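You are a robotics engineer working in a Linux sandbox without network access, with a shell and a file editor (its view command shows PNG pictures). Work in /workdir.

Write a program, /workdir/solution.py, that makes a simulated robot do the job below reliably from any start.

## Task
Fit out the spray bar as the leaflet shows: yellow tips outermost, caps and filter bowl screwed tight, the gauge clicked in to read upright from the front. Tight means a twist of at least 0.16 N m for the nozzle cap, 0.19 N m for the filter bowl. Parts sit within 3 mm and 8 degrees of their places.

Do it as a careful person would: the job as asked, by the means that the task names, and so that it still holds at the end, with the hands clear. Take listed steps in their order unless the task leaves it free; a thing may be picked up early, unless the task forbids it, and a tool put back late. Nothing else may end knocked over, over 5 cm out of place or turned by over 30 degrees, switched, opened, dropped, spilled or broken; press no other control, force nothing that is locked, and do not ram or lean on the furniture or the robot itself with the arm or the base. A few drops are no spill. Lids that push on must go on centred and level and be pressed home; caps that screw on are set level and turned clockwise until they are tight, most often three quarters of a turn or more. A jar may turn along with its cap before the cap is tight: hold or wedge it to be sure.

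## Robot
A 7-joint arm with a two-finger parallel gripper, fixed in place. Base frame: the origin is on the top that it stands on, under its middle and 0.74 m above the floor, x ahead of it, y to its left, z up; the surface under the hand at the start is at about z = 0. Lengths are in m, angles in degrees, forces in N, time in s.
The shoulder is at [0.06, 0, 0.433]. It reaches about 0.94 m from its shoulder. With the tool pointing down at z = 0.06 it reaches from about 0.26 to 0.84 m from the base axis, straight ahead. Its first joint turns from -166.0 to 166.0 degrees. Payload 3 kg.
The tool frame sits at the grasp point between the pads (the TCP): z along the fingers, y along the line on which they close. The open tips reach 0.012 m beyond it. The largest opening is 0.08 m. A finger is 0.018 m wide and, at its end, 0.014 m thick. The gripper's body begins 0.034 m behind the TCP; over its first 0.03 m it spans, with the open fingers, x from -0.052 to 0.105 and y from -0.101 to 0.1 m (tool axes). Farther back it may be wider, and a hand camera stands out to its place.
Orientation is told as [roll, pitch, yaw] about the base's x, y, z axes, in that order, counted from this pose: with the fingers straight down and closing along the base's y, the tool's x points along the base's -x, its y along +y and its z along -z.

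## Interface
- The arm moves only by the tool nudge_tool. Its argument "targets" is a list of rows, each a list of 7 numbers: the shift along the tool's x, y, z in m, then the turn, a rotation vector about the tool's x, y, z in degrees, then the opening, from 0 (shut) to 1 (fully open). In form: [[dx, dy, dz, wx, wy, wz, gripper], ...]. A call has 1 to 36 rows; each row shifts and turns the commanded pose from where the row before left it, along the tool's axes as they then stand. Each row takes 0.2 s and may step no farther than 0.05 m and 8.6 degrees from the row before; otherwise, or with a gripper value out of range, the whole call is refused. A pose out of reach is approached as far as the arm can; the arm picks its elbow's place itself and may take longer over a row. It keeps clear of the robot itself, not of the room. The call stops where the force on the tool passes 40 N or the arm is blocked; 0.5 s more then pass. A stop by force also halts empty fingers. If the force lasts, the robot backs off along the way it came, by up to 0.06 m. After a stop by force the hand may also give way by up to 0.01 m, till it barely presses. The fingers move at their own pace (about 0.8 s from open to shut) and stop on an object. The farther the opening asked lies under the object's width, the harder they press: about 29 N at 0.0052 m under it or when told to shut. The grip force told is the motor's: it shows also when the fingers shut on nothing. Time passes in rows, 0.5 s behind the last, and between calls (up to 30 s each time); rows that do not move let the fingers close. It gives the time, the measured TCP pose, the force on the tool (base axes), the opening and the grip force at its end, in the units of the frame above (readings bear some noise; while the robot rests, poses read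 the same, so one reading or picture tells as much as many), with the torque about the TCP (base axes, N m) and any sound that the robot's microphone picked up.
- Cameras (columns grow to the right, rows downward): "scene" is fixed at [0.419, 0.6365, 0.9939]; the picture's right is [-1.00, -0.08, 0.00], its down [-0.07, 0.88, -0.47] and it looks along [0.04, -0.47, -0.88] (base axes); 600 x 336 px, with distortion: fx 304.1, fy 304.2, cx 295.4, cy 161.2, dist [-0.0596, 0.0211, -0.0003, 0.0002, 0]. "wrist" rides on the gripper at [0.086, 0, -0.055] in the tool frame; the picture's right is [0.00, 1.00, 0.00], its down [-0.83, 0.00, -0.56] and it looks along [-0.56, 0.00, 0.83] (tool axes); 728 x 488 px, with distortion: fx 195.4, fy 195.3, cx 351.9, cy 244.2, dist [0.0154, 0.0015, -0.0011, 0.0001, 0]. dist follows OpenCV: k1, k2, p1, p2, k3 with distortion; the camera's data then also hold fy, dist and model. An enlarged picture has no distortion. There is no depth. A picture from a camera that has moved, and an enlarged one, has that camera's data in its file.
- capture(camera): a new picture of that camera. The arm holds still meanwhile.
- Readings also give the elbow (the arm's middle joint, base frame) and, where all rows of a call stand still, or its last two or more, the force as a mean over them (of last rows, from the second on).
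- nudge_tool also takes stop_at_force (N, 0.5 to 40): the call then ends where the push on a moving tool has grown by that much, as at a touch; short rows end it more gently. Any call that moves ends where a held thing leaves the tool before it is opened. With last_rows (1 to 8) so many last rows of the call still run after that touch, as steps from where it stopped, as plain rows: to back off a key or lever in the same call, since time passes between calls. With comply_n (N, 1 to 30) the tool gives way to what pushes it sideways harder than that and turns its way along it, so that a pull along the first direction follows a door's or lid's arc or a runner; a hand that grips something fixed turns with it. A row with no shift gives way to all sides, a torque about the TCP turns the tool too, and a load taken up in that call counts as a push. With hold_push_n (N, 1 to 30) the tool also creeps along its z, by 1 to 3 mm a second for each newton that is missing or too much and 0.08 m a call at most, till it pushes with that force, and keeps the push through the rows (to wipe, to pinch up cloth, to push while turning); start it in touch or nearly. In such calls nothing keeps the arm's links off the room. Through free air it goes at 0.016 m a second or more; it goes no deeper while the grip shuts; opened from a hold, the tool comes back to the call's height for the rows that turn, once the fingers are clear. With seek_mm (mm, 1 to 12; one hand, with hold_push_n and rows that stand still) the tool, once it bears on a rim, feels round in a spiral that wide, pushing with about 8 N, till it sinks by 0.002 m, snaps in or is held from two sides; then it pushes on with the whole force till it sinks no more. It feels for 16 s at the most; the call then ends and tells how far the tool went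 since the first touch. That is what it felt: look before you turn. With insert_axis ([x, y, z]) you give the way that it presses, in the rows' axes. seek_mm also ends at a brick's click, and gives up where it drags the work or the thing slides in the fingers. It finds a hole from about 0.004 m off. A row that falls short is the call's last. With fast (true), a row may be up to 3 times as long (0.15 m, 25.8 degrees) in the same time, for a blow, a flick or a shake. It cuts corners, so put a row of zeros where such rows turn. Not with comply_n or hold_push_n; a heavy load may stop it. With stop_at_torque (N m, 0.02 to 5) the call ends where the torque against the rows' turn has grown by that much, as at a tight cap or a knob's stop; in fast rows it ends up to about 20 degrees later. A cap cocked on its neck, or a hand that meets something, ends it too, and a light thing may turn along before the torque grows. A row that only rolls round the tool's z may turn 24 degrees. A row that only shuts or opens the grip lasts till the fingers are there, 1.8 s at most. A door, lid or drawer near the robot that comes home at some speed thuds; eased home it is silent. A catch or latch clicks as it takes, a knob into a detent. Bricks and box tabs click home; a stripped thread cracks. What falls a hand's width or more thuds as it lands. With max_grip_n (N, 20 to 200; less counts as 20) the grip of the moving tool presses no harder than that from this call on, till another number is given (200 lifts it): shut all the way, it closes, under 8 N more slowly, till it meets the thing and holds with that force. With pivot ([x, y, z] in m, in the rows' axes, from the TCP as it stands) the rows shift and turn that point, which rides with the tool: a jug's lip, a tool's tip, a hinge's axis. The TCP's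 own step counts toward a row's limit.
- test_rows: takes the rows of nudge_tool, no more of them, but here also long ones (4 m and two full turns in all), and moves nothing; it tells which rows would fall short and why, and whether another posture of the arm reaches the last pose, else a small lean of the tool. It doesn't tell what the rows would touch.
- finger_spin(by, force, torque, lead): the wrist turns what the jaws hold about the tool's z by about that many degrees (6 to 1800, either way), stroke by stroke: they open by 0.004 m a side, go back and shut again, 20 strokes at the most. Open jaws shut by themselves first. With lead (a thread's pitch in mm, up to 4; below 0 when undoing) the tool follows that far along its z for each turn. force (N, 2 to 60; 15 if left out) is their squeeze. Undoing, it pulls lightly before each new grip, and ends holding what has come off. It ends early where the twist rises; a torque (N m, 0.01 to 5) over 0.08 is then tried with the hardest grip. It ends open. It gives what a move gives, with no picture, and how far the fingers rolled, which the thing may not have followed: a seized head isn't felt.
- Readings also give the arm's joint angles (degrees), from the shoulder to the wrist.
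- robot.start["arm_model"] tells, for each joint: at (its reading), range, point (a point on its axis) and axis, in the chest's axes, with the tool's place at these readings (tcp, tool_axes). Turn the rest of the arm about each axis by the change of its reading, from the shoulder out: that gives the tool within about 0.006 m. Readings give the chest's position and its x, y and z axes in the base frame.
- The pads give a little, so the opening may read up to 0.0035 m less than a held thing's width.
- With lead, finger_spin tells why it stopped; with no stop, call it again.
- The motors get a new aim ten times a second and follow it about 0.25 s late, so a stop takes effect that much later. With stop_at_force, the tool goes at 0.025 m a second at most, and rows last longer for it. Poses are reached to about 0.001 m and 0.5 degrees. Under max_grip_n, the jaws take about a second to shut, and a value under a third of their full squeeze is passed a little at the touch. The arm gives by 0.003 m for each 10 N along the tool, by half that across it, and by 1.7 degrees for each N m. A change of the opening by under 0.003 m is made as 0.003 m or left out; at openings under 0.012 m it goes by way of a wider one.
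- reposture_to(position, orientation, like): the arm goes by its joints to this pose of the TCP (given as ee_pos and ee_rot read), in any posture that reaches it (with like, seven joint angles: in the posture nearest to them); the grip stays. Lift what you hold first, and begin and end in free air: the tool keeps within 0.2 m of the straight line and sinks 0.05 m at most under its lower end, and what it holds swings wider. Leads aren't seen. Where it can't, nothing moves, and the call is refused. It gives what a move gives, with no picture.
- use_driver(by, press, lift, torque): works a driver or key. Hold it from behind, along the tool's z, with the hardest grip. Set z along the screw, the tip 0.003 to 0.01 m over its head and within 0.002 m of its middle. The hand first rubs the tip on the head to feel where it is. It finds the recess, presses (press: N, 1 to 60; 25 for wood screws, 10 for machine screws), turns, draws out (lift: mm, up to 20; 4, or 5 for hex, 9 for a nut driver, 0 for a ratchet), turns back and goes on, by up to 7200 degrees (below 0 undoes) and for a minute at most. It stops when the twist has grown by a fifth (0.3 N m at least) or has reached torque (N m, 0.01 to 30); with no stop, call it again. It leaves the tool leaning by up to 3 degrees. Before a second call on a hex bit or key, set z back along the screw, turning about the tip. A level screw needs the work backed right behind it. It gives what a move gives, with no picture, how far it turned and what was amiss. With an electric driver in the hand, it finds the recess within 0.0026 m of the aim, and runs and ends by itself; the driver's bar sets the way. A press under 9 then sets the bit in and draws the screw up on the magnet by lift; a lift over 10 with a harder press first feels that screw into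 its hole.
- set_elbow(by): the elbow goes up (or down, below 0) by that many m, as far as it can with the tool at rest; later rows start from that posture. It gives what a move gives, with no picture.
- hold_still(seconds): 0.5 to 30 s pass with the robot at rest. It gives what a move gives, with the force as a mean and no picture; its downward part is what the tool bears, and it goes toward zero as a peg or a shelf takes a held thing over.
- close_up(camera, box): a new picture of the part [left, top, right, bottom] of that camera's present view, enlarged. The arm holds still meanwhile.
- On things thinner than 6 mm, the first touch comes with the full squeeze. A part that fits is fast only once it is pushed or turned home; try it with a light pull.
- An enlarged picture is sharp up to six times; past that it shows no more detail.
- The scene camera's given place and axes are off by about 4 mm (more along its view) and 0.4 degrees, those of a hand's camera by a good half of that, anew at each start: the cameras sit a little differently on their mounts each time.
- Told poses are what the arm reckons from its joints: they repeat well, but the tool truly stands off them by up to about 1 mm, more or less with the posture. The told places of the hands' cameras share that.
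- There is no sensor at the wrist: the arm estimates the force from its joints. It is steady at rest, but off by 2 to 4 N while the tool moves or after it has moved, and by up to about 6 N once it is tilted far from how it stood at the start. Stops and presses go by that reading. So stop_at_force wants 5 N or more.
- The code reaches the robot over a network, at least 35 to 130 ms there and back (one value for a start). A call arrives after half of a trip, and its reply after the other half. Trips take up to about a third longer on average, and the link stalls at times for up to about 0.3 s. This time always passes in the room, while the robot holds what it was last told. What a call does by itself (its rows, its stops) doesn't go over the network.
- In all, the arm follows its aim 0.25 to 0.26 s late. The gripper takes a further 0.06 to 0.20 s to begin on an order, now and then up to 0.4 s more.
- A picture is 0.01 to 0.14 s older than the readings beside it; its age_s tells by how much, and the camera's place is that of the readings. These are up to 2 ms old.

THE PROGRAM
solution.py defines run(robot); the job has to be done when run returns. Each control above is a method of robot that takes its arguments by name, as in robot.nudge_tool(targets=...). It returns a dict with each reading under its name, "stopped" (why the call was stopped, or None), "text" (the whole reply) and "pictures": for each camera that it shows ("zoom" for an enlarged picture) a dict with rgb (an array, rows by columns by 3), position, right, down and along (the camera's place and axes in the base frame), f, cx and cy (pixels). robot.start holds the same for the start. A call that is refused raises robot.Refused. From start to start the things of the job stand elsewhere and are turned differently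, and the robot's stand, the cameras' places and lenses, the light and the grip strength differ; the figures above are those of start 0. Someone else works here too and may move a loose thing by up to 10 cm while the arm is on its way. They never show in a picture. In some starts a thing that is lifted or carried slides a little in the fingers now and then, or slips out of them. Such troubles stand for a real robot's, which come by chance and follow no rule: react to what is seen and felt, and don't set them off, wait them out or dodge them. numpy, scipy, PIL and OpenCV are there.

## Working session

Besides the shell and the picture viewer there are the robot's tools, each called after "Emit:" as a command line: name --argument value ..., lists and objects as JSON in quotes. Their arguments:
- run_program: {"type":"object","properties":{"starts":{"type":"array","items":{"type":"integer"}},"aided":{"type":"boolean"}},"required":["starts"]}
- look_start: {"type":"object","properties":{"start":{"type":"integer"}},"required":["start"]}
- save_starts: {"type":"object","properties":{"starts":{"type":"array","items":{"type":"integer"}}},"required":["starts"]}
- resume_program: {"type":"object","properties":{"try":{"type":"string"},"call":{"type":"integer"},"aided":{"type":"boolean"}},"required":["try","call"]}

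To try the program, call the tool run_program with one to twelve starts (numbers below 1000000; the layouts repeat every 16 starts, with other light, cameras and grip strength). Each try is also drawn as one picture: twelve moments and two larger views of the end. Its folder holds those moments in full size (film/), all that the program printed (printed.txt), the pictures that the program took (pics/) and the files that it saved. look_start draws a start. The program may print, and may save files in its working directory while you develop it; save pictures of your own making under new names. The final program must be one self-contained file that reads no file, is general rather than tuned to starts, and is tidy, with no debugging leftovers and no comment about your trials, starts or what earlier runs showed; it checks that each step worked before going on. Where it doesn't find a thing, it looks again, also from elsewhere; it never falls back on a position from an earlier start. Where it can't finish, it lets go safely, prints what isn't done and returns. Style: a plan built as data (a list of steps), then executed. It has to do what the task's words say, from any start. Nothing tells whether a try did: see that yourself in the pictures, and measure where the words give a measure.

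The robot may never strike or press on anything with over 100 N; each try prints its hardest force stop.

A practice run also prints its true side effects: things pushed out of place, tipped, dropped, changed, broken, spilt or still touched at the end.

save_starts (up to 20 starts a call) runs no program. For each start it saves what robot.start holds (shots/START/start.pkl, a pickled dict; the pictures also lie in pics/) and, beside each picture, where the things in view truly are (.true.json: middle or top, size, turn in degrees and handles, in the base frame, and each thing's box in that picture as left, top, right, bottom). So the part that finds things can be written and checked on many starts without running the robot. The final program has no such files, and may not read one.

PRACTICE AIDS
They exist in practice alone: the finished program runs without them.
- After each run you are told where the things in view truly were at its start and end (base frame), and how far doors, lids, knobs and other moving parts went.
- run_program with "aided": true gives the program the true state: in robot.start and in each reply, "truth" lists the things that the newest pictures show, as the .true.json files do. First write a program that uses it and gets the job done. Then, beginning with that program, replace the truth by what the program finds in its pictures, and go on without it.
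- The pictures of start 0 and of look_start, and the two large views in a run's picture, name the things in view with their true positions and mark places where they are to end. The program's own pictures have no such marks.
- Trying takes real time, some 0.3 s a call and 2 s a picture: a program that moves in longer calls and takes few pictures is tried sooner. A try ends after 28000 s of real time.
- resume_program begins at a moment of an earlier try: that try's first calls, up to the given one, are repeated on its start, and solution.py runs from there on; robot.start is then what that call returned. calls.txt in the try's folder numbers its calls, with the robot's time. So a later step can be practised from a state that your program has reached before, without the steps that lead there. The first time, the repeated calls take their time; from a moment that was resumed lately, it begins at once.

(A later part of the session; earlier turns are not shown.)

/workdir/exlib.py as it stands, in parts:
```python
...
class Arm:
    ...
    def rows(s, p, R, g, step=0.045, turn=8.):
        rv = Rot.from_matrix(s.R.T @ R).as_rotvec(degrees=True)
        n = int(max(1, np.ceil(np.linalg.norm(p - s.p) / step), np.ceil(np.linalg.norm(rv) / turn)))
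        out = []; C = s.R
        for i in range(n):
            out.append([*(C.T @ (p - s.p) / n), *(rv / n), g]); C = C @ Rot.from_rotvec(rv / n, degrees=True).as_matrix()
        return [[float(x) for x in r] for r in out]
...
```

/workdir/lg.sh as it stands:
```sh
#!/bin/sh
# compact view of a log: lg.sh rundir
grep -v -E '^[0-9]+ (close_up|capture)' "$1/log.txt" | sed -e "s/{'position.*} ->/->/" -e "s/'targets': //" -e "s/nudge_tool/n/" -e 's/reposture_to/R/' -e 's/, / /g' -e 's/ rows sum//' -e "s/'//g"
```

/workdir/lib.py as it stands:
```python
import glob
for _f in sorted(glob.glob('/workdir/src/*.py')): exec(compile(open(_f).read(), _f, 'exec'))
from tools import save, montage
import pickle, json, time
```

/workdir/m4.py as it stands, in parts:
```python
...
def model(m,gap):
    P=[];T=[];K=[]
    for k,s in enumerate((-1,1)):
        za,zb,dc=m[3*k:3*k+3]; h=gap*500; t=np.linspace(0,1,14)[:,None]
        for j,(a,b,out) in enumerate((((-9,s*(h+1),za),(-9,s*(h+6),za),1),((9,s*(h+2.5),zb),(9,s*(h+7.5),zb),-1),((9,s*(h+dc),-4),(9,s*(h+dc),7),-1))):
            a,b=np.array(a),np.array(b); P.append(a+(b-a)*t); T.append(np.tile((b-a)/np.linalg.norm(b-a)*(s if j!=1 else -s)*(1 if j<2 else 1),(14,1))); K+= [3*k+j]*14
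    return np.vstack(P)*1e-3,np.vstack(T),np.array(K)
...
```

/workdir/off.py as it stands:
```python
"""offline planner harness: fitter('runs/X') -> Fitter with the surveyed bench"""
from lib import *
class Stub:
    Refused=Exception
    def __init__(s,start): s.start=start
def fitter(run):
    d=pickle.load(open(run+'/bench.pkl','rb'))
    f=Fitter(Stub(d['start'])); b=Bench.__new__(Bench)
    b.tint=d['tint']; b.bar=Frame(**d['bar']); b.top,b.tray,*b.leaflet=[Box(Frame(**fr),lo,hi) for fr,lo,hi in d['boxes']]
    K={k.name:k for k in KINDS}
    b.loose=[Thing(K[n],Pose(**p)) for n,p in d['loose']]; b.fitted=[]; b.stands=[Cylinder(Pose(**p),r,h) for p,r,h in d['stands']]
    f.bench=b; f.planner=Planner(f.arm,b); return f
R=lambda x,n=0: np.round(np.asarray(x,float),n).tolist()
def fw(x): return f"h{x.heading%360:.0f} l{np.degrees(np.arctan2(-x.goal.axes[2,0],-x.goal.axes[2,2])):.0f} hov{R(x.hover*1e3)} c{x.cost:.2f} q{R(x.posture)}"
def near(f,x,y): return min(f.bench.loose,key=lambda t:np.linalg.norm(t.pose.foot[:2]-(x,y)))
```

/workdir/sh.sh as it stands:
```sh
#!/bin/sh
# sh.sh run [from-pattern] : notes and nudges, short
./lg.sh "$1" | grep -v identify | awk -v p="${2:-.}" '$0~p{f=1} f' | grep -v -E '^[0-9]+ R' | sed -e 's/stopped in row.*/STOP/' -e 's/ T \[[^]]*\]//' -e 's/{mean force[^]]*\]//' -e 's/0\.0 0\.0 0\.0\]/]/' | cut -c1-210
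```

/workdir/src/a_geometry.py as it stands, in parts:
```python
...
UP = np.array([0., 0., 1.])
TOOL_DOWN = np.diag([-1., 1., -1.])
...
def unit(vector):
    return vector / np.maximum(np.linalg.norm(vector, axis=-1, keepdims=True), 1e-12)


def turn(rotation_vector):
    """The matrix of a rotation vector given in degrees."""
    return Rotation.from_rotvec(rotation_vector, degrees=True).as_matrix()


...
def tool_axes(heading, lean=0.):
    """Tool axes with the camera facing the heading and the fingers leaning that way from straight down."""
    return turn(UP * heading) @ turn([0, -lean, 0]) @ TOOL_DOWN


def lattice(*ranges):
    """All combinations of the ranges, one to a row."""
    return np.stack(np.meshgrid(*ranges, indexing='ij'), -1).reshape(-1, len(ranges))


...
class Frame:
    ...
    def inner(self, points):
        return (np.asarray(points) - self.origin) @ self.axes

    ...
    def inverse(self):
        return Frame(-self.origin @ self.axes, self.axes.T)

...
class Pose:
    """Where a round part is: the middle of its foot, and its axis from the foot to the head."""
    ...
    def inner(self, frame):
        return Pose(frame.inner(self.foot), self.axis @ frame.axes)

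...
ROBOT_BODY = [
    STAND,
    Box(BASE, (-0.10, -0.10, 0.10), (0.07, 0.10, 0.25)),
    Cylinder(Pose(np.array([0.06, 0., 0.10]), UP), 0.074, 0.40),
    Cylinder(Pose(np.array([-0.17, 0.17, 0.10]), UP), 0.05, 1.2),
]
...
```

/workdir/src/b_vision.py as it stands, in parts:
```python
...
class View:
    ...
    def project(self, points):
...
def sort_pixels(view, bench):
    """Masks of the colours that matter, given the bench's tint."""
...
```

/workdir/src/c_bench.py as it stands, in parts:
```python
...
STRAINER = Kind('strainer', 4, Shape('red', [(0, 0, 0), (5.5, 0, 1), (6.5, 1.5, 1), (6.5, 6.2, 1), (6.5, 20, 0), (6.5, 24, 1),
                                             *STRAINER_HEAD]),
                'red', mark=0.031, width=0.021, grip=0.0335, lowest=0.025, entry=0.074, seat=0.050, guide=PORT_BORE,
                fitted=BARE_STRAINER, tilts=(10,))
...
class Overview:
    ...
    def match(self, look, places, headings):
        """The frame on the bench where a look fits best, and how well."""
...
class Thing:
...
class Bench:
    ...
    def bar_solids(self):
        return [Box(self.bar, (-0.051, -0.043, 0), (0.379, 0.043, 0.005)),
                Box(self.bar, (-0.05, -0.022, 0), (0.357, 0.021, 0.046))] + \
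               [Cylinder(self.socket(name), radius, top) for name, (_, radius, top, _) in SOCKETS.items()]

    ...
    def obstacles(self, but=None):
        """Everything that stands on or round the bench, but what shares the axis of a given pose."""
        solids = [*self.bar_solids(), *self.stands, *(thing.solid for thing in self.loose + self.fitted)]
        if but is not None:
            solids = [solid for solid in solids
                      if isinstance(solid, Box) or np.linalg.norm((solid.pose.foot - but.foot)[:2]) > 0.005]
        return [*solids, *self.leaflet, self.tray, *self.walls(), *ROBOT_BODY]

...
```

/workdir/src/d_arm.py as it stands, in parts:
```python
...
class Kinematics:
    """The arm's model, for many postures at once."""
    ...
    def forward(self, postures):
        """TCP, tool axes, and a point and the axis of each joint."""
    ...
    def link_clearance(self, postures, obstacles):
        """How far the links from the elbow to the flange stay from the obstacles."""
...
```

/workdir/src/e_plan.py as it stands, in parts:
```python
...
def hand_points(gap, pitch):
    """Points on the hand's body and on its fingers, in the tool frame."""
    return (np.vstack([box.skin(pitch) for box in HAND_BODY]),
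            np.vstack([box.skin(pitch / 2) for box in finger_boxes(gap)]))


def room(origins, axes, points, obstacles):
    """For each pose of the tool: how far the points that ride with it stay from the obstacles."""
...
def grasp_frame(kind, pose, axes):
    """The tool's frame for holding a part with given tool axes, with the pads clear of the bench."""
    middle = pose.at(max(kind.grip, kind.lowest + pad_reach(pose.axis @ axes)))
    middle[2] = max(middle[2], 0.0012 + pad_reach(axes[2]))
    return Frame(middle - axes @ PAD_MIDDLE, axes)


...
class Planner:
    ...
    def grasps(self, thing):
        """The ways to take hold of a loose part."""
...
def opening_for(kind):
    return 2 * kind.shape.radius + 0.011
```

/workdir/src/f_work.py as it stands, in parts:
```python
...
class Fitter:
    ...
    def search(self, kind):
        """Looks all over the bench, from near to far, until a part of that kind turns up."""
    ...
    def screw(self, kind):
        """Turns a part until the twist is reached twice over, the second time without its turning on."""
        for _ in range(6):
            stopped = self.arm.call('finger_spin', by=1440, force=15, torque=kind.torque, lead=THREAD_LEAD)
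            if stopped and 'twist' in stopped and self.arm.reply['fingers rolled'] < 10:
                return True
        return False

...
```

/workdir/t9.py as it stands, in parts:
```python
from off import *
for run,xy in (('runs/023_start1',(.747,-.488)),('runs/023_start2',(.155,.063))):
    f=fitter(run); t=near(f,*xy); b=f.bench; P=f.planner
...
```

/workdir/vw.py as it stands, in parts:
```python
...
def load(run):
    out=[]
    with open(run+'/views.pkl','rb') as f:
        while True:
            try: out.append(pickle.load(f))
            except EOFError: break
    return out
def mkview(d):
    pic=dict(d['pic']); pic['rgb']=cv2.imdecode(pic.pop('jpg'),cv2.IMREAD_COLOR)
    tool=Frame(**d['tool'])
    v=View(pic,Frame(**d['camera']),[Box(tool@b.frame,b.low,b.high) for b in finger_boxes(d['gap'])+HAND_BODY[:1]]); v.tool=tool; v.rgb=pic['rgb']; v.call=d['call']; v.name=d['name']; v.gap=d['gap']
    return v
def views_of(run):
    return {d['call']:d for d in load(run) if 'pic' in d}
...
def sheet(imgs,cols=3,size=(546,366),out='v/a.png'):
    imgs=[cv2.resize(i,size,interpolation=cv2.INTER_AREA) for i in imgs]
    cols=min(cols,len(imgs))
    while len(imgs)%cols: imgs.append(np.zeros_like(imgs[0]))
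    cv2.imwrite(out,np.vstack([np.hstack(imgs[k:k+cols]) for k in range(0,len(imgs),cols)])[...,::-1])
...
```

View /workdir/v/a.png

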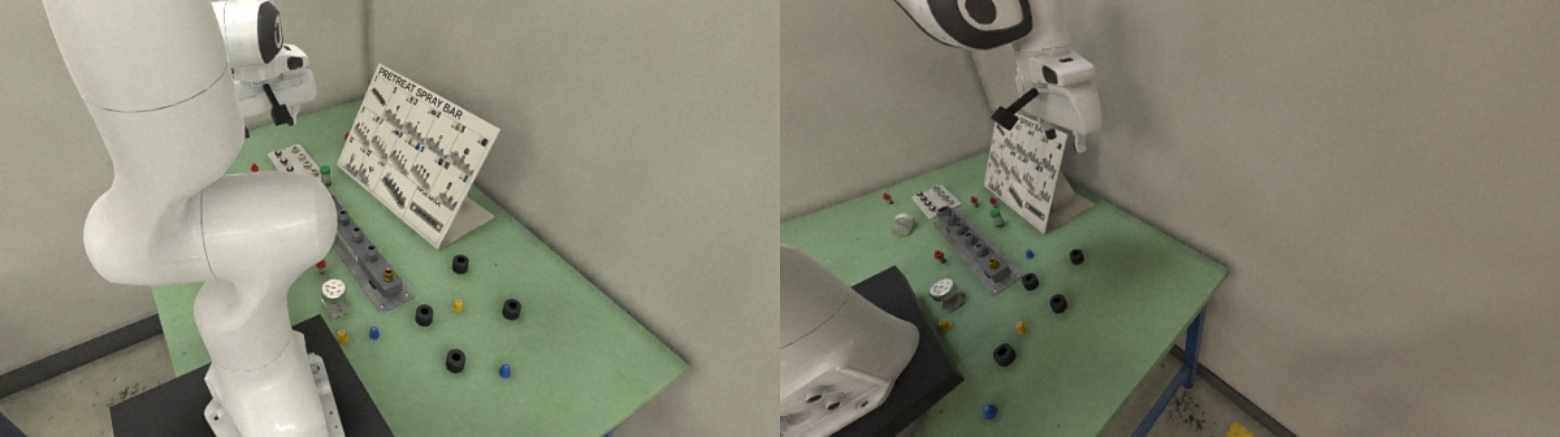

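```bash
cd /workdir && cat > t10.py <<'E'
import json,glob,numpy as np
def things(s):
    T=[]
    for f in glob.glob(f'shots/{s}/pics/*.true.json'):
        d=json.load(open(f)); L=d if isinstance(d,list) else d['things']
        for t in L:
            if 'centre' in t and not any(u['name']==t['name'] and np.linalg.norm(np.subtract(u['centre'],t['centre']))<.003 for u in T): T.append(t)
    return T
if __name__=='__main__':
  for s in range(16):
    T=things(s); out=[]
    for t in T:
        x,y,z=t['centre']; d=np.hypot(max(x-.145,0),max(-.132-y,y-.222,0))
        r=np.hypot(x-.06,y)
        if d<.05 or r>.8: out.append(f"{t['name'].split()[-1]}({x*1e3:.0f},{y*1e3:.0f})"+(f"d{d*1e3:.0f}" if d<.05 else f"r{r*1e3:.0f}"))
    print(s,len(T),' '.join(out))
E
python t10.py; ./sh.sh runs/023_start5 'fit .yellow tip port 4' | head -12 | cut -c1-220; ./sh.sh runs/023_start0 'fit .gauge' | grep -E 'choose|locate|TROUB' | cut -c1-190 | head -24; grep -m1 -B3 REFUSED runs/023_start4/log.txt | cut -c1-330; grep -B1 REFUSED runs/023_start0/log.txt | cut -c1-330
```

```text
0 16 
1 16 strainer(747,-488)r843 tip(146,-166)d34
2 15 tip(155,63)d10 tip(144,-170)d38 gauge(190,125)d45
3 16 strainer(817,-384)r849 tip(125,-167)d35 element(875,-185)r836
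4 16 strainer(187,52)d42
5 16 tip(170,-133)d25
6 16 element(788,342)r804 cap(167,-136)d22
7 16 tip(171,33)d26
8 16 seal(757,427)r817 tip(168,-51)d23 strainer(865,172)r823
9 16 tip(83,-177)d45 cap(149,-141)d10
10 15 strainer(743,-450)r818 seal(837,-284)r827 strainer(881,-231)r853
11 16 tip(189,-66)d44 strainer(850,276)r837 cap(158,-141)d16
12 16 tip(144,-162)d30 tip(52,-169)d37
13 16 strainer(875,-194)r838
14 16 
15 16 
  # > fit (yellow tip port 4)
  # > search (yellow tip)
  # choose (yellow tip port 4) -> (yellow tipP[168.3 -133.6 -0.6] Way(at [169.6 -134.7 19.7] h320 l-30 hov[30.0 -25.0 73.0] c2.00 q[-42.0 19.0 -5.0 165.0 -4.0 26.0 -3.0])) 8.7s
  # > take (yellow tipP[168.3 -133.6 -0.6] Way(at [169.6 -134.7 19.7] h320 l-30 hov[30.0 -25.0 73.0] c2.00 q[-42.0 19.0 -5.0 165.0 -4.0 26.0 -3.0]))
487 n {1 [0.0 0.0 0.0 ] g 32.0} -> 740.3 [0.3875 -0.0497 0.1285] [0.0 10.1 -10.0] F [0.3 0.7 -1.5] gap 0.0316 0.0   } 
  # notice 0 0 1 0 3 1 1 1
  # locate SyellowP[168.3 -133.6 -0.6]->(P[170.2 -133.4 0.5] 1) TRUE tip d[-0.2 0.4 -0.5] tilt 0 yaw -97.0
496 n {1 [-0.6 1.4 -1.6 ] g 32.0} -> 748.1 [0.202 -0.1602 0.0933] [0.1 30.0 -39.8] F [1.4 1.8 -1.3] gap 0.0316 0.1    
497 n {8 [0.0 0.0 79.2 ] g 32.0 stop_at_force: 10} -> 751.9 [0.1714 -0.1341 0.0253] [0.1 30.0 -39.8] F [1.5 1.5 -1.4] gap 0.0316 0.1    
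498 n {1 [-2.0 0.0 3.5 ] g 32.0 stop_at_force: 10} -> 752.7 [0.171 -0.1341 0.0205] [0.1 30.0 -39.8] F [1.5 1.5 -1.9] gap 0.0316 0.1    
  # locate SyellowP[170.2 -133.4 0.5]->(P[170.2 -133.4 0.5] 0) TRUE tip d[-0.2 0.4 -0.5] tilt 0 yaw -97.0
501 n {1 [1.5 0.0 -2.6 ] g 32.0} -> 754.8 [0.1712 -0.1338 0.0238] [0.1 30.0 -39.8] F [1.0 1.9 -3.1] gap 0.0316 0.1    
  # choose (gauge coupler) -> (gaugeP[223.3 -46.0 5.3] Way(at [223.8 -45.7 47.7] h30 l-10 hov[7.0 4.0 67.0] c1.30 q[5.0 21.0 9.0 166.0 116.0 -7.0 -132.0])) 8.0s
  # !! TROUBLE in take the gauge is no longer where it was
  # choose (gauge coupler) -> (gaugeP[222.0 -47.6 8.0] Way(at [222.5 -47.4 50.4] h210 l10 hov[6.0 4.0 64.0] c1.25 q[7.0 21.0 8.0 166.0 117.0 -6.0 48.0])) 7.9s
  # !! TROUBLE in take the gauge is no longer where it was
  # choose (gauge coupler) -> (gaugeP[222.1 -48.9 8.9] Way(at [222.1 -48.9 51.3] h190 l-0 hov[0.0 0.0 63.0] c1.74 q[23.0 18.0 -16.0 168.0 137.0 7.0 40.0])) 7.8s
  # locate SdarkP[222.1 -48.9 8.9]->(P[221.0 -48.4 8.4] 1) TRUE gauge d[2.0 2.4 -1.4] tilt 0 yaw -135.0
  # locate SdarkP[221.0 -48.4 8.4]->(P[220.2 -45.9 9.7] 0.19) TRUE gauge d[2.8 -0.1 -2.7] tilt 0 yaw -135.0
  # !! TROUBLE in take the gauge is no longer where it was
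  # choose (gauge coupler) -> (gaugeP[224.4 -46.6 5.6] Way(at [225.6 -46.6 48.0] h0 l-20 hov[15.0 0.0 66.0] c1.84 q[-85.0 22.0 51.0 171.0 -67.0 30.0 34.0])) 7.9s
  # !! TROUBLE in take the arm refused a move (it found no way there; nothing moved)
  # choose (gauge coupler) -> (gaugeP[224.4 -46.6 5.6] Way(at [225.6 -46.4 48.0] h190 l20 hov[15.0 3.0 66.0] c2.73 q[-83.0 22.0 52.0 171.0 -71.0 32.0 -149.0])) 7.6s
  # !! TROUBLE in take the arm has no free route
  # choose (gauge coupler) -> (gaugeP[224.4 -46.6 5.6] Way(at [224.4 -46.6 48.0] h170 l-0 hov[0.0 0.0 66.0] c3.02 q[24.0 18.0 -16.0 168.0 136.0 7.0 62.0])) 8.0s
  # !! TROUBLE in take the gauge is no longer where it was
  # choose (gauge coupler) -> (gaugeP[220.6 -48.4 8.1] Way(at [221.1 -48.1 50.5] h30 l-10 hov[6.0 4.0 64.0] c1.08 q[7.0 21.0 7.0 166.0 118.0 -6.0 -134.0])) 7.5s
  # !! TROUBLE in take the gauge is no longer where it was
  # choose (gauge coupler) -> (gaugeP[221.9 -47.7 7.8] Way(at [223.3 -49.4 50.8] h310 l-40 hov[22.0 -26.0 64.0] c1.80 q[-47.0 17.0 15.0 163.0 12.0 40.0 7.0])) 7.5s
  # locate SdarkP[221.9 -47.7 7.8]->(P[224.0 -47.3 7.1] 0.952) TRUE gauge d[-1.0 1.3 -0.1] tilt 0 yaw -135.0
  # locate SdarkP[224.0 -47.3 7.1]->(P[223.5 -46.9 7.2] 1) TRUE gauge d[-0.5 0.9 -0.2] tilt 0 yaw -135.0
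  # locate SdarkP[285.8 -141.5 65.0]->(P[285.4 -142.8 64.3] 0.669) TRUE none
  # locate SdarkP[285.4 -142.8 47.3]->(P[285.0 -142.6 48.1]ax[-0.021 0.002 1.0] 1) TRUE gauge d[-1.5 1.6 -0.1] tilt 0 yaw -135.0
  # measure_load like 0.94 d[0.6, 0.3, 0.1] P[4.7, 0.0, 37.9]ax[-0.161, -0.0, -0.987] lean 9.2 tilt 0.8 TRUE strainer d[0.7, -0.6, 0.1] tilt 0 yaw -69.0
  # way_to_socket (port 3) -> Way(at [300.1, 34.5, 88.1] h270 l9 hov[0.0, 0.0, 40.0] c0.86 q[14.0, 21.0, 19.0, 160.0, 108.0, -15.0, 14.0]) 
  # > put (port 3 Way(at [300.1, 34.5, 88.1] h270 l9 hov[0.0, 0.0, 40.0] c0.86 q[14.0, 21.0, 19.0, 160.0, 108.0, -15.0, 14.0]))
REFUSED reposture_to {'position': [0.3, 0.035, 0.153], 'orientation': [0.0, -9.248, -90.0], 'like': [-1.235, 18.212, 32.028, 158.271, 120.883, -20.574, -1.966]} it found no way there; nothing moved
875 reposture_to {'position': [0.405, -0.103, 0.245], 'orientation': [0.293, 15.006, -16.666], 'like': [-1.905, -4.255, -15.141, 152.985, -1.192, 46.131, 0.813]} -> 1869.4 [0.4056, -0.103, 0.2459] [0.3, 14.9, -16.7] F [-1.0, 0.1, -2.0] T [-0.03, -0.01, -0.03] gap 0.0606 0.0    [-2.0, -4.3, -14.9, 153.0, -1.2, 46.1, 0.9]
REFUSED reposture_to {'position': [0.241, -0.047, 0.114], 'orientation': [0.0, 20.0, 0.0], 'like': [-84.614, 21.703, 50.713, 171.0, -66.541, 30.186, 34.297]} it found no way there; nothing moved
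```

```bash
cd /workdir && grep -m1 -B12 REFUSED runs/023_start4/log.txt | grep -E '^[0-9]+ (repos|nudge)' | sed -e 's/F \[.*gap/gap/' -e "s/{'pos.*} ->/->/" | cut -c1-200 | tail -3;  grep -E '^[0-9]+ repos' runs/023_start4/log.txt | tail -4 | sed -e 's/F \[.*gap/gap/' -e "s/{'pos.*} ->/->/"; cat > t11.py <<'E'
from off import *
f=fitter('runs/023_start4'); m=f.arm.model; print(m.low,m.high)
def edge(a,b):
    q=np.linspace(a,b,30); t,ax,p,_=m.forward(q); d=unit(t[-1]-t[0]); off=t-t[0]; al=np.clip(off@d,0,np.linalg.norm(t[-1]-t[0]))
    print('dev',np.linalg.norm(off-al[:,None]*d,axis=1).max().round(3),'sink',(min(t[0,2],t[-1,2])-t[:,2].min()).round(3),'links-body',m.link_clearance(q,ROBOT_BODY).min().round(3),'hand-body',room(t,ax,np.vstack(hand_points(.05,.02)),ROBOT_BODY).min().round(3))
edge([-2.0, -4.3, -14.9, 153.0, -1.2, 46.1, 0.9],[-84.614, 21.703, 50.713, 171.0, -66.541, 30.186, 34.297])
import re
L=[l for l in open('runs/023_start4/log.txt') if re.match(r'\d+ repos',l)]
n=[l for l in L if int(l.split()[0])<=306][-1]; a=eval(n[n.rindex('['):]); print(a)
edge(a,[-1.235, 18.212, 32.028, 158.271, 120.883, -20.574, -1.966])
# accepted moves: extremes
import glob
Q=[]
for r in glob.glob('runs/02[0-3]_*'):
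    try: Q+=[eval(l[l.rindex('['):]) for l in open(r+'/log.txt') if re.match(r'\d+ repos',l)]
    except Exception: pass
Q=np.array(Q); print(len(Q),Q.min(0),Q.max(0)); print(Q[np.argsort(Q[:,5])[:6]]); print(Q[np.argsort(-Q[:,3])[:4]])
E
python t11.py; python vw.py runs/023_start3 | cut -c1-400; grep -E 'identify gauge|notice' runs/023_start3/log.txt | head -20 | cut -c1-120
```

```text
302 nudge_tool {'targets': '1 rows sum [-0.0, 0.0, -0.1, 0.0, 0.0, 0.0] g 0.0', 'stop_at_force': 18} -> 559.1 [0.3339, 0.2342, 0.0424] [0.0, -10.0, 179.8] gap 0.0195 30.0   {'stops so far': '1, the ha
303 nudge_tool {'targets': '1 rows sum [0.0, 0.0, 0.0, 0.0, 0.0, 0.0] g 0.0'} -> 559.9 [0.3339, 0.2342, 0.0424] [0.0, -10.0, 179.8] gap 0.0195 29.8   {'mean force': [1.03, -0.09, -1.24], 'stops so far
304 nudge_tool {'targets': '4 rows sum [-11.8, 0.0, -67.1, 0.0, 0.0, 0.0] g 0.0'} -> 561.3 [0.3329, 0.2344, 0.1107] [0.0, -10.1, 179.8] gap 0.0195 30.7   {'stops so far': '1, the hardest at 40 N'} 
291 reposture_to -> 548.7 [0.3344, 0.2342, 0.111] [0.1, -9.8, 179.9] gap 0.032 0.0   {'stops so far': '1, the hardest at 40 N'} [23.5, 20.4, 13.9, 155.0, 4.2, 13.1, -147.1]
322 reposture_to -> 623.1 [0.3989, 0.3238, 0.1232] [1.5, -4.9, 136.1] gap 0.0195 29.6   {'stops so far': '1, the hardest at 40 N'} [32.4, 25.7, 9.6, 139.9, 1.9, 16.6, -96.9]
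323 reposture_to -> 626.2 [0.459, 0.4991, 0.1102] [0.0, -9.3, 50.2] gap 0.0195 30.6   {'stops so far': '1, the hardest at 40 N'} [51.3, 42.9, 0.0, 111.0, -0.5, 16.9, 1.6]
335 reposture_to -> 640.5 [0.3041, 0.2649, 0.3602] [0.0, 14.6, 47.6] gap 0.0325 0.1   {'stops so far': '1, the hardest at 40 N'} [46.7, -18.9, 0.7, 147.6, 0.2, 65.9, -0.4]
[-164.  -99. -164.    6. -164.  -33. -209.] [164.  99. 164. 174. 164. 179. 119.]
dev 0.067 sink 0.002 links-body 0.031 hand-body 0.029
[23.5, 20.4, 13.9, 155.0, 4.2, 13.1, -147.1]
dev 0.07 sink 0.0 links-body 0.075 hand-body 0.05
543 [-105.   -18.9  -63.9   66.9 -148.4  -23.1 -178.9] [121.3  63.4  80.9 171.4 154.8  95.6 105.1]
[[ -47.9   14.8   55.8  164.1  135.2  -23.1 -158.1]
 [ -45.5   14.2   52.5  163.8  137.2  -22.5 -161.2]
 [ -46.7   14.2   53.3  164.3  136.6  -22.5 -160.9]
 [ -44.1   13.9   50.3  163.6  138.2  -22.3   17.3]
 [ -45.6   13.6   52.3  164.4  137.1  -22.1 -161.1]
 [ -44.8   13.7   51.8  164.2  137.1  -22.1   19.3]]
[[ 87.7   8.9 -46.  171.4  66.5   6.7 -54.5]
 [ 88.5   9.1 -46.4 171.3  68.    6.8 -55.2]
 [  8.9   9.2  -1.9 171.3 129.    0.7  47.9]
 [ 11.5   9.5  -3.8 171.  129.8   0.9  67.9]]
6:survey 11:survey 16:survey 20:look_at 44:sight_soc 46:sight_soc 48:sight_soc 52:look_at 76:sight_soc 78:sight_soc 80:sight_soc 82:sight_soc 84:sight_soc 88:look_at 96:sight_soc 100:take 106:look_clos 111:look_clos 117:measure_l 121:measure_l 123:look_clos 130:look_clos 135:take 147:look_clos 152:look_clos 158:measure_l 162:measure_l 164:look_clos 171:look_clos 176:take 182:look_clos 187:look_clo
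  # identify gauge(P[430.5, -165.3, 6.1] 0.167)
  # notice 4 4 0 0 0 0 0 1
  # identify gauge(P[212.7, -194.9, 6.2] 0.0476)
  # identify gauge(P[259.3, -200.7, 7.6] 0.0952)
  # notice 4 4 2 1 4 1 0 1
  # identify gauge(P[212.9, -199.2, 7.4] 0.0714)
  # identify gauge(P[171.2, -198.1, 7.2] 0.0476)
  # notice 4 4 2 2 4 1 0 1
  # identify gauge(P[861.9, -265.8, 7.0] 0)
  # identify gauge(P[833.6, -296.9, 7.0] 0)
  # notice 4 4 2 2 4 1 0 1
  # identify gauge(P[896.6, -68.5, 7.0] 0)
  # identify gauge(P[888.8, -123.0, 7.0] 0)
  # identify gauge(P[724.9, -346.1, 7.2] 0.0714)
  # identify gauge(P[859.1, -127.6, 7.0] 0)
  # identify gauge(P[764.8, -321.9, 6.6] 0.0714)
  # notice 3 4 2 2 4 1 0 1
  # identify gauge(P[209.7, -210.3, 7.8] 0.0278)
  # identify gauge(P[143.6, -200.2, 7.2] 0.0952)
  # notice 3 3 2 2 4 1 0 1
```

```bash
cd /workdir && cat > t12.py <<'E'
from vw import *
V=views_of('runs/023_start3'); tint=pickle.load(open('runs/023_start3/bench.pkl','rb'))['tint']
ims=[]
for c in (52,88):
    v=mkview(V[c]); m=sort_pixels(v,tint); px=v.project(np.array([.225,-.19,.055])).astype(int); print(px)
    x0,y0=np.clip(px-(90,60),0,(728-180,488-120)); im=v.rgb.copy(); ims.append(im[y0:y0+120,x0:x0+180].copy()); im[m['pale']]=(255,0,255); ims.append(im[y0:y0+120,x0:x0+180])
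for c,d in V.items():
    if d['name']=='find_new' and 52<c<100 and np.linalg.norm(d['point'][:2]-(.225,-.19))<.04: ims.append(mkview(d).rgb)
sheet(ims[:6],3,(420,280))
E
python t12.py
```

```text
[337  82]
[486  84]
```

View /workdir/v/a.png

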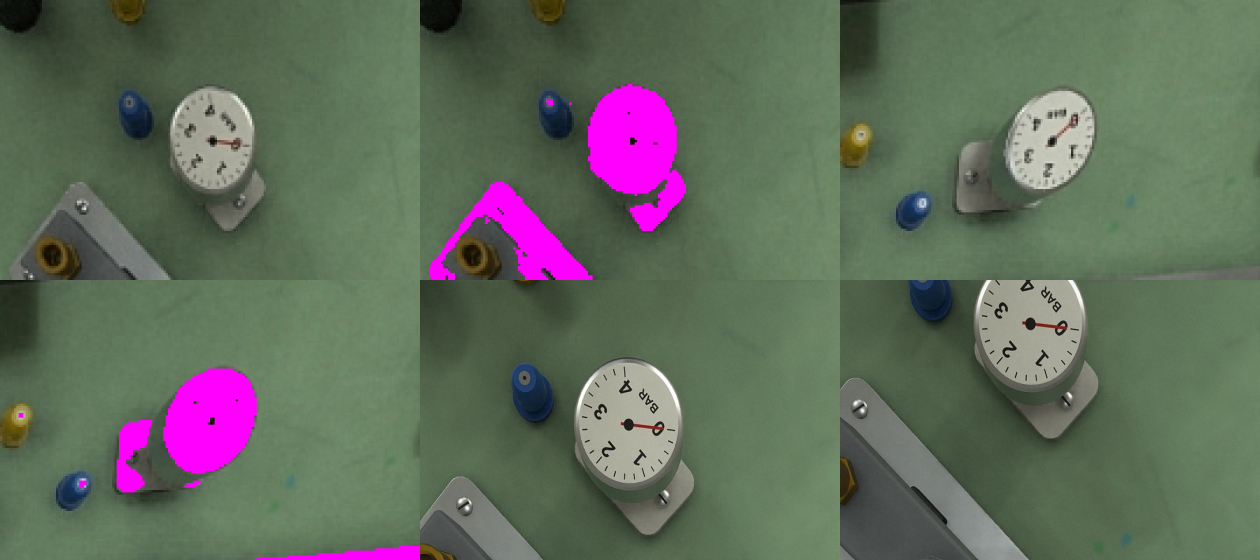

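```bash
cd /workdir && cat > solution.py <<'E'
import numpy as np
def run(robot):
    home=dict(position=[0.3329,0.2344,0.1107],orientation=[0,-10.1,179.8],like=[23.5,20.4,13.9,155.0,4.2,13.1,-147.1])
    like=[-1.235, 18.212, 32.028, 158.271, 120.883, -20.574, -1.966]
    def go(tag,**k):
        try:
            r=robot.reposture_to(**k); print(tag,'ok',r['joint angles']); return True
        except robot.Refused as e: print(tag,'no')
    o=[0,-9.248,-90]
    for tag,k in [('higher',dict(position=[.3,.035,.22],orientation=o,like=like)),
                  ('nolike',dict(position=[.3,.035,.153],orientation=o)),
                  ('lean0',dict(position=[.3,.035,.153],orientation=[0,0,-90],like=like)),
                  ('further',dict(position=[.34,.035,.153],orientation=o,like=like))]:
        if go(tag,**k):
            go(' then',position=[.3,.035,.153],orientation=o,like=like); go(' home',**home)
    go('up',position=[.333,.234,.22],orientation=home['orientation'],like=home['like'])
    go('from up',position=[.3,.035,.153],orientation=o,like=like)
    go('plain',position=[.4,.035,.2],orientation=o,like=[5,10,0,150,0,20,95])
    go('from plain',position=[.3,.035,.153],orientation=o,like=like)
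E
```

```text
(no output)
```

Emit:
resume_program --try "runs/023_start4" --call 306 --aided true

```text
start 4: the program ran to its end; ended at 574 s after 14 calls; force stops 1, the hardest at 40 N; side effects: sb strainer2 is still touched; picture: runs/024_start4/film.png
truly, at the start (base frame, m): nozzle strainer middle [0.384, 0.24, 0.022], turned -65.0 degrees; yellow spray tip middle [0.399, -0.219, 0.011], turned -125.0 degrees; nozzle strainer middle [0.381, 0.414, 0.022], turned 19.0 degrees; nozzle seal middle [0.284, 0.442, 0.017], turned -90.0 degrees; blue spray tip middle [0.332, -0.25, 0.011], turned -81.0 degrees; nozzle strainer middle [0.332, 0.234, 0.026], turned -70.0 degrees; nozzle seal middle [0.284, 0.397, 0.017], turned -90.0 degrees; nozzle strainer middle [0.187, 0.052, 0.022], turned 114.0 degrees; nozzle seal middle [0.284, 0.353, 0.017], turned -90.0 degrees; yellow spray tip middle [0.259, -0.298, 0.011], turned -93.0 degrees; filter element middle [0.111, 0.379, 0.028], turned -6.0 degrees; nozzle cap middle [0.328, -0.168, 0.014], turned -96.0 degrees; nozzle cap middle [0.401, -0.135, 0.014], turned -94.0 degrees; nozzle cap middle [0.345, -0.301, 0.014], turned -4.0 degrees; filter bowl middle [0.204, 0.14, 0.023], turned 0.0 degrees; leaflet middle [0.52, 0.122, 0.133], turned -90.0 degrees
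truly, at the end (base frame, m): yellow spray tip middle [0.301, 0.163, 0.097], turned -68.0 degrees; nozzle strainer middle [0.299, 0.098, 0.072], turned -28.0 degrees; nozzle strainer middle [0.301, 0.033, 0.136], turned 21.0 degrees; blue spray tip middle [0.222, -0.206, 0.011], turned -125.0 degrees; nozzle strainer middle [0.187, 0.052, 0.022], turned 114.0 degrees; yellow spray tip middle [0.259, -0.298, 0.011], turned -93.0 degrees; filter element middle [0.111, 0.379, 0.028], turned -6.0 degrees; nozzle cap middle [0.328, -0.168, 0.014], turned -96.0 degrees; nozzle cap middle [0.3, 0.163, 0.079], turned 175.0 degrees; nozzle cap middle [0.345, -0.301, 0.014], turned -4.0 degrees; filter bowl middle [0.204, 0.14, 0.023], turned 0.0 degrees; pressure gauge middle [0.19, -0.075, 0.031], turned -90.0 degrees; leaflet middle [0.52, 0.122, 0.133], turned -90.0 degrees
higher no
nolike ok [16.3, 17.0, 12.3, 154.9, 136.8, -17.1, -19.6]
 then ok [-1.7, 18.3, 32.6, 158.5, 120.1, -20.6, -1.1]
 home no
lean0 ok [-21.0, 16.6, 43.0, 158.2, 129.1, -14.5, -19.4]
 then ok [-1.5, 18.4, 32.3, 158.2, 120.8, -20.7, -1.7]
 home no
further ok [-8.0, 23.2, 34.2, 150.2, 122.8, -25.4, -10.2]
 then ok [-1.7, 18.5, 32.5, 158.2, 120.4, -20.8, -1.4]
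 home no
up no
from up ok [-1.7, 18.5, 32.5, 158.1, 120.4, -20.8, -1.5]
plain no
from plain ok [-1.7, 18.5, 32.5, 158.1, 120.4, -20.8, -1.5]
```

```bash
cd /workdir && cat > t13.py <<'E'
from off import *
import re
def feats(f,a,b):
    m=f.arm.model; q=np.linspace(a,b,30); t,ax,p,_=m.forward(q); d=unit(t[-1]-t[0]); off=t-t[0]; al=np.clip(off@d,0,np.linalg.norm(t[-1]-t[0]))
    H=np.vstack(hand_points(.03,.02)); fixed=[*f.bench.bar_solids(),*f.bench.leaflet]
    tilt=np.degrees(np.arccos(-ax[:,2,2]))
    return dict(dev=np.linalg.norm(off-al[:,None]*d,axis=1).max()*1e3,dlin=np.linalg.norm(t-np.linspace(t[0],t[-1],30),axis=1).max()*1e3,sink=(min(t[0,2],t[-1,2])-t[:,2].min())*1e3,links=m.link_clearance(q,ROBOT_BODY).min()*1e3,
       hand=room(t,ax,H,ROBOT_BODY).min()*1e3,room=room(t,ax,H,fixed).min()*1e3,tilt=tilt.max()-max(tilt[0],tilt[-1]),dq5=abs(a[4]-b[4]),dq7=abs(a[6]-b[6]),sumq=np.abs(np.subtract(a,b)).sum(),rmin=np.hypot(t[:,0]-.06,t[:,1]).min()*1e3)
show=lambda tag,d: print(tag,' '.join(f'{k} {v:.0f}' for k,v in d.items()))
for r in sorted(glob.glob('runs/023_*')):
    f=fitter(r); prev=None; seen=set()
    for l in open(r+'/log.txt'):
        if 'finger_spin' in l: prev=None
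        if re.match(r'\d+ repos',l):
            q=eval(l[l.rindex('['):]); hold=float(re.search(r'gap [\d.]+ ([\d.]+)',l).group(1))>3
            if prev and abs(prev[4]-q[4])>60: show(r[-1]+' ok '+'-H'[hold],feats(f,prev,q))
            prev=q
        if l.startswith('REFUSED') and l not in seen:
            seen.add(l); show(r[-1]+' REFUSED',feats(f,prev,eval(re.search(r"'like': (\[.*?\])",l).group(1))))
f=fitter('runs/023_start4'); home=[23.5,20.4,13.9,155.0,4.2,13.1,-147.1]
show('nolike ok',feats(f,home,[16.3, 17.0, 12.3, 154.9, 136.8, -17.1, -19.6]))
m=f.arm.model; A=[-1.7, 18.5, 32.5, 158.1, 120.4, -20.8, -1.5]
q,ok=m.inverse(np.array([[.4,.035,.2]]),tool_axes(-90,9.2)[None],np.array([[5.,10,0,150,0,20,95]])); print(q,ok); show('plain no',feats(f,A,q[0]))
E
python t13.py | awk '!s[$0]++' | head -40
```

```text
0 ok - dev 124 dlin 128 sink 0 links 67 hand 35 room 41 tilt 5 dq5 129 dq7 106 sumq 322 rmin 217
0 ok H dev 65 dlin 67 sink 0 links 67 hand 35 room 47 tilt 1 dq5 92 dq7 80 sumq 238 rmin 217
0 ok - dev 72 dlin 72 sink 0 links 95 hand 50 room 50 tilt 5 dq5 98 dq7 47 sumq 213 rmin 290
0 ok H dev 39 dlin 40 sink 0 links 95 hand 50 room 50 tilt 1 dq5 69 dq7 34 sumq 155 rmin 290
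0 ok - dev 63 dlin 64 sink 10 links 69 hand 50 room 50 tilt 0 dq5 100 dq7 84 sumq 332 rmin 246
0 ok H dev 31 dlin 37 sink 7 links 75 hand 50 room 50 tilt 0 dq5 86 dq7 72 sumq 283 rmin 300
0 ok H dev 24 dlin 29 sink 0 links 119 hand 50 room 50 tilt 0 dq5 68 dq7 55 sumq 230 rmin 315
0 ok - dev 61 dlin 111 sink 12 links 50 hand 35 room 50 tilt 3 dq5 135 dq7 158 sumq 445 rmin 177
0 ok - dev 59 dlin 112 sink 11 links 49 hand 34 room 50 tilt 3 dq5 137 dq7 19 sumq 299 rmin 174
0 ok - dev 59 dlin 113 sink 10 links 52 hand 34 room 50 tilt 3 dq5 138 dq7 17 sumq 290 rmin 175
0 ok - dev 80 dlin 96 sink 1 links 25 hand 43 room 50 tilt 7 dq5 127 dq7 49 sumq 311 rmin 170
0 ok - dev 47 dlin 68 sink 1 links 27 hand 41 room 50 tilt 6 dq5 102 dq7 60 sumq 251 rmin 168
0 REFUSED dev 67 dlin 74 sink 2 links 31 hand 29 room 48 tilt 9 dq5 65 dq7 33 sumq 307 rmin 187
0 ok - dev 47 dlin 68 sink 0 links 28 hand 44 room 50 tilt 6 dq5 101 dq7 75 sumq 265 rmin 171
0 ok - dev 48 dlin 69 sink 0 links 27 hand 44 room 50 tilt 6 dq5 101 dq7 76 sumq 266 rmin 171
0 ok - dev 58 dlin 109 sink 13 links 49 hand 32 room 50 tilt 1 dq5 137 dq7 161 sumq 498 rmin 173
0 ok - dev 60 dlin 111 sink 11 links 49 hand 32 room 50 tilt 3 dq5 136 dq7 161 sumq 443 rmin 173
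2 ok - dev 67 dlin 67 sink 3 links 75 hand 50 room 39 tilt 0 dq5 69 dq7 77 sumq 241 rmin 213
2 ok H dev 80 dlin 81 sink 3 links 75 hand 50 room 32 tilt 2 dq5 76 dq7 84 sumq 287 rmin 213
2 ok - dev 47 dlin 49 sink 0 links 93 hand 50 room 50 tilt 2 dq5 78 dq7 32 sumq 177 rmin 278
2 ok H dev 38 dlin 38 sink 0 links 93 hand 50 room 50 tilt 1 dq5 75 dq7 30 sumq 155 rmin 278
4 ok H dev 35 dlin 37 sink 0 links 23 hand 50 room 21 tilt 1 dq5 67 dq7 37 sumq 262 rmin 265
4 REFUSED dev 70 dlin 75 sink 0 links 75 hand 50 room 21 tilt 0 dq5 117 dq7 145 sumq 344 rmin 243
5 ok H dev 138 dlin 141 sink 0 links 53 hand 50 room 23 tilt 12 dq5 71 dq7 54 sumq 315 rmin 291
nolike ok dev 83 dlin 84 sink 0 links 87 hand 50 room 14 tilt 0 dq5 133 dq7 128 sumq 303 rmin 243
[[-37.62118515  -3.48426981  44.46991768 165.04868754 -20.25494057
   19.65903594 116.        ]] [ True]
plain no dev 58 dlin 94 sink 0 links 43 hand 50 room 24 tilt 4 dq5 141 dq7 118 sumq 375 rmin 244
```

```bash
cd /workdir && cat src/a_geometry.py src/b_vision.py src/d_arm.py > solution.py && cat >> solution.py <<'E'
def run(robot):
    m=Kinematics(robot.start)
    home=np.array([23.5,20.4,13.9,155.0,4.2,13.1,-147.1]); like=np.array([-1.235, 18.212, 32.028, 158.271, 120.883, -20.574, -1.966])
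    def go(tag,q):
        t,a,_,_=m.forward(q[None])
        try:
            r=robot.reposture_to(position=t[0].tolist(),orientation=Rotation.from_matrix(a[0]@TOOL_DOWN).as_euler('xyz',degrees=True).tolist(),like=q.tolist()); print(tag,'ok',int(np.abs(np.array(r['joint angles'])-q).max()),end='; '); return True
        except robot.Refused as e: print(tag,'no',np.round(t[0]*1e3),np.round(q),end='; ')
    for n in (2,8):
        for k in range(1,n+1): go(f'{k}/{n}',home+(like-home)*k/n)
        print()
        for k in range(n-1,-1,-1): go(f'{k}/{n}',home+(like-home)*k/n)
        print()
E
```

```text
(no output)
```

Emit:
resume_program --try "runs/023_start4" --call 306 --aided true

```text
start 4: the program ran to its end; ended at 588 s after 20 calls; force stops 0; side effects: sb strainer2 is still touched; picture: runs/025_start4/film.png
truly, at the start (base frame, m): nozzle strainer middle [0.384, 0.24, 0.022], turned -65.0 degrees; yellow spray tip middle [0.399, -0.219, 0.011], turned -125.0 degrees; nozzle strainer middle [0.381, 0.414, 0.022], turned 19.0 degrees; nozzle seal middle [0.284, 0.442, 0.017], turned -90.0 degrees; blue spray tip middle [0.332, -0.25, 0.011], turned -81.0 degrees; nozzle strainer middle [0.332, 0.234, 0.026], turned -70.0 degrees; nozzle seal middle [0.284, 0.397, 0.017], turned -90.0 degrees; nozzle strainer middle [0.187, 0.052, 0.022], turned 114.0 degrees; nozzle seal middle [0.284, 0.353, 0.017], turned -90.0 degrees; yellow spray tip middle [0.259, -0.298, 0.011], turned -93.0 degrees; filter element middle [0.111, 0.379, 0.028], turned -6.0 degrees; nozzle cap middle [0.328, -0.168, 0.014], turned -96.0 degrees; nozzle cap middle [0.401, -0.135, 0.014], turned -94.0 degrees; nozzle cap middle [0.345, -0.301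, 0.014], turned -4.0 degrees; filter bowl middle [0.204, 0.14, 0.023], turned 0.0 degrees; leaflet middle [0.52, 0.122, 0.133], turned -90.0 degrees
truly, at the end (base frame, m): nozzle seal middle [0.284, 0.487, 0.017], turned -90.0 degrees; yellow spray tip middle [0.301, 0.163, 0.097], turned -68.0 degrees; nozzle strainer middle [0.299, 0.098, 0.072], turned -28.0 degrees; nozzle seal middle [0.284, 0.442, 0.017], turned -90.0 degrees; nozzle strainer middle [0.333, 0.233, 0.094], turned -69.0 degrees; nozzle seal middle [0.284, 0.397, 0.017], turned -90.0 degrees; nozzle strainer middle [0.187, 0.052, 0.022], turned 114.0 degrees; filter element middle [0.111, 0.379, 0.028], turned -6.0 degrees; nozzle cap middle [0.328, -0.168, 0.014], turned -96.0 degrees; nozzle cap middle [0.3, 0.163, 0.079], turned 175.0 degrees; filter bowl middle [0.204, 0.14, 0.023], turned 0.0 degrees; pressure gauge middle [0.19, -0.075, 0.031], turned -90.0 degrees; leaflet middle [0.52, 0.122, 0.133], turned -90.0 degrees
1/2 ok 0; 2/2 no [300.  35. 153.] [ -1.  18.  32. 158. 121. -21.  -2.]; 
1/2 ok 0; 0/2 ok 1; 
1/8 ok 2; 2/8 ok 0; 3/8 ok 0; 4/8 ok 1; 5/8 ok 3; 6/8 ok 3; 7/8 ok 1; 8/8 ok 0; 
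7/8 ok 0; 6/8 ok 2; 5/8 ok 5; 4/8 ok 3; 3/8 ok 0; 2/8 ok 0; 1/8 ok 2; 0/8 ok 0;
```

```bash
cd /workdir && cat > t14.py <<'E'
from off import *
import sys
def brute(f,t,rolls,raise_=(0,),op=None):
    b=f.bench; P=f.planner; b.loose=[x for x in b.loose if x is t or x.kind is not t.kind]
    turns=lattice(np.arange(0,360,5),np.arange(-80,51,5),rolls,raise_)
    A=np.array([tool_axes(h,l)@turn([r,0,0]) for h,l,r,_ in turns]); O=np.array([grasp_frame(t.kind,t.pose,a).origin for a in A])+turns[:,3:]*UP*1e-3
    op=op or opening_for(t.kind); obs=b.obstacles(t.pose); rows=np.arange(len(O))
    for pitch in (.05,.012):
        body,fing=hand_points(op,pitch)
        sp=np.minimum(room(O[rows],A[rows],body,[b.top]+obs),room(O[rows],A[rows],fing,obs)); rows,sp=rows[sp>0],sp[sp>0]
    if not len(rows): print('  none'); return
    seeds=P.model.seeds(O[rows],A[rows]); rows=np.repeat(rows,5); sp=np.repeat(sp,5); q,ok=P.model.inverse(O[rows],A[rows],seeds.reshape(-1,7))
    lk=P.model.link_clearance(q,[b.top]+obs); good=np.flatnonzero(ok&(lk>0)); seen=set()
    print('  n',len(good))
    for k in sorted(good,key=lambda k:-min(sp[k],lk[k])):
        if rows[k] not in seen and len(seen)<3: seen.add(rows[k]); print('    ',R(turns[rows[k]]),R(sp[k]*1e3,1),R(lk[k]*1e3),R(q[k]))
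f=fitter('runs/023_start2'); t=near(f,.155,.063); t.pose.foot[:]=(.155,.063,0); print([(x.kind.name,R(x.pose.foot*1e3)) for x in f.bench.loose if np.linalg.norm(x.pose.foot-t.pose.foot)<.25])
brute(f,t,[0]); brute(f,t,[0],(4,)); brute(f,t,[-20,-10,10,20])
f=fitter('runs/023_start1'); t=Thing(STRAINER,Pose(np.array([.747,-.488,0]),UP)); f.bench.loose.append(t); print(R(f.bench.leaflet[0].frame.inner(t.pose.foot)*1e3),R(f.bench.top.frame.inner(t.pose.foot)*1e3),R(f.bench.top.high*1e3))
brute(f,t,[0]); print([fw(w) for w in f.planner.grasps(t)[:2]])
E
python t14.py; grep -E 'choose|identify str' runs/023_start1/log.txt | tail -22 | awk '!s[$0]++' | cut -c1-150 | tail -8
```

```text
[('strainer', [222.0, 280.0, -1.0]), ('yellow tip', [155.0, 63.0, 0.0]), ('yellow tip', [261.0, -71.0, -2.0]), ('blue tip', [388.0, 111.0, -2.0]), ('cap', [345.0, -86.0, -0.0]), ('cap', [338.0, 21.0, 0.0]), ('gauge', [190.0, 126.0, 7.0]), ('blue tip', [144.0, -171.0, -1.0]), ('cap', [210.0, -103.0, 1.0])]
  none
  none
  none
[-283.0, 74.0, 43.0] [-212.0, -375.0, 0.0] [412.0, 608.0, 0.0]
  n 0
[]
  # identify strainer(P[747.7, -490.6, -2.0] 0.9)
  # choose (yellow tip port 1) -> (yellow tipP[90.8, -400.0, -1.7] Way(at [90.8, -400.0, 15.7] h270 l-0 hov[0.0, 0.0, 74.0] c0.01 q[-86.0, 27.0, 0.0, 
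  # choose (yellow tip port 1) -> (yellow tipP[34.1, -365.5, -0.4] Way(at [34.1, -365.5, 17.0] h270 l-0 hov[0.0, 0.0, 72.0] c0.01 q[-94.0, 25.0, 0.0, 
  # choose (cap port 1) -> (capP[177.1, -469.5, -0.0] Way(at [177.1, -469.5, 20.4] h280 l-0 hov[0.0, 0.0, 72.0] c0.01 q[-76.0, 32.0, 0.0, 136.0, -0.0,
  # choose (strainer port 2) -> (strainerP[319.7, -204.1, -0.9] Way(at [319.7, -204.1, 36.1] h300 l-0 hov[0.0, 0.0, 73.0] c0.20 q[-38.0, 19.0, 0.0, 16
  # choose (strainer port 3) -> (strainerP[732.4, -197.4, -1.3] Way(at [732.4, -197.4, 35.7] h340 l-0 hov[0.0, 0.0, 73.0] c0.01 q[-16.0, 53.0, 0.0, 87
  # !! TROUBLE in choose the hand has no way to the strainer
```

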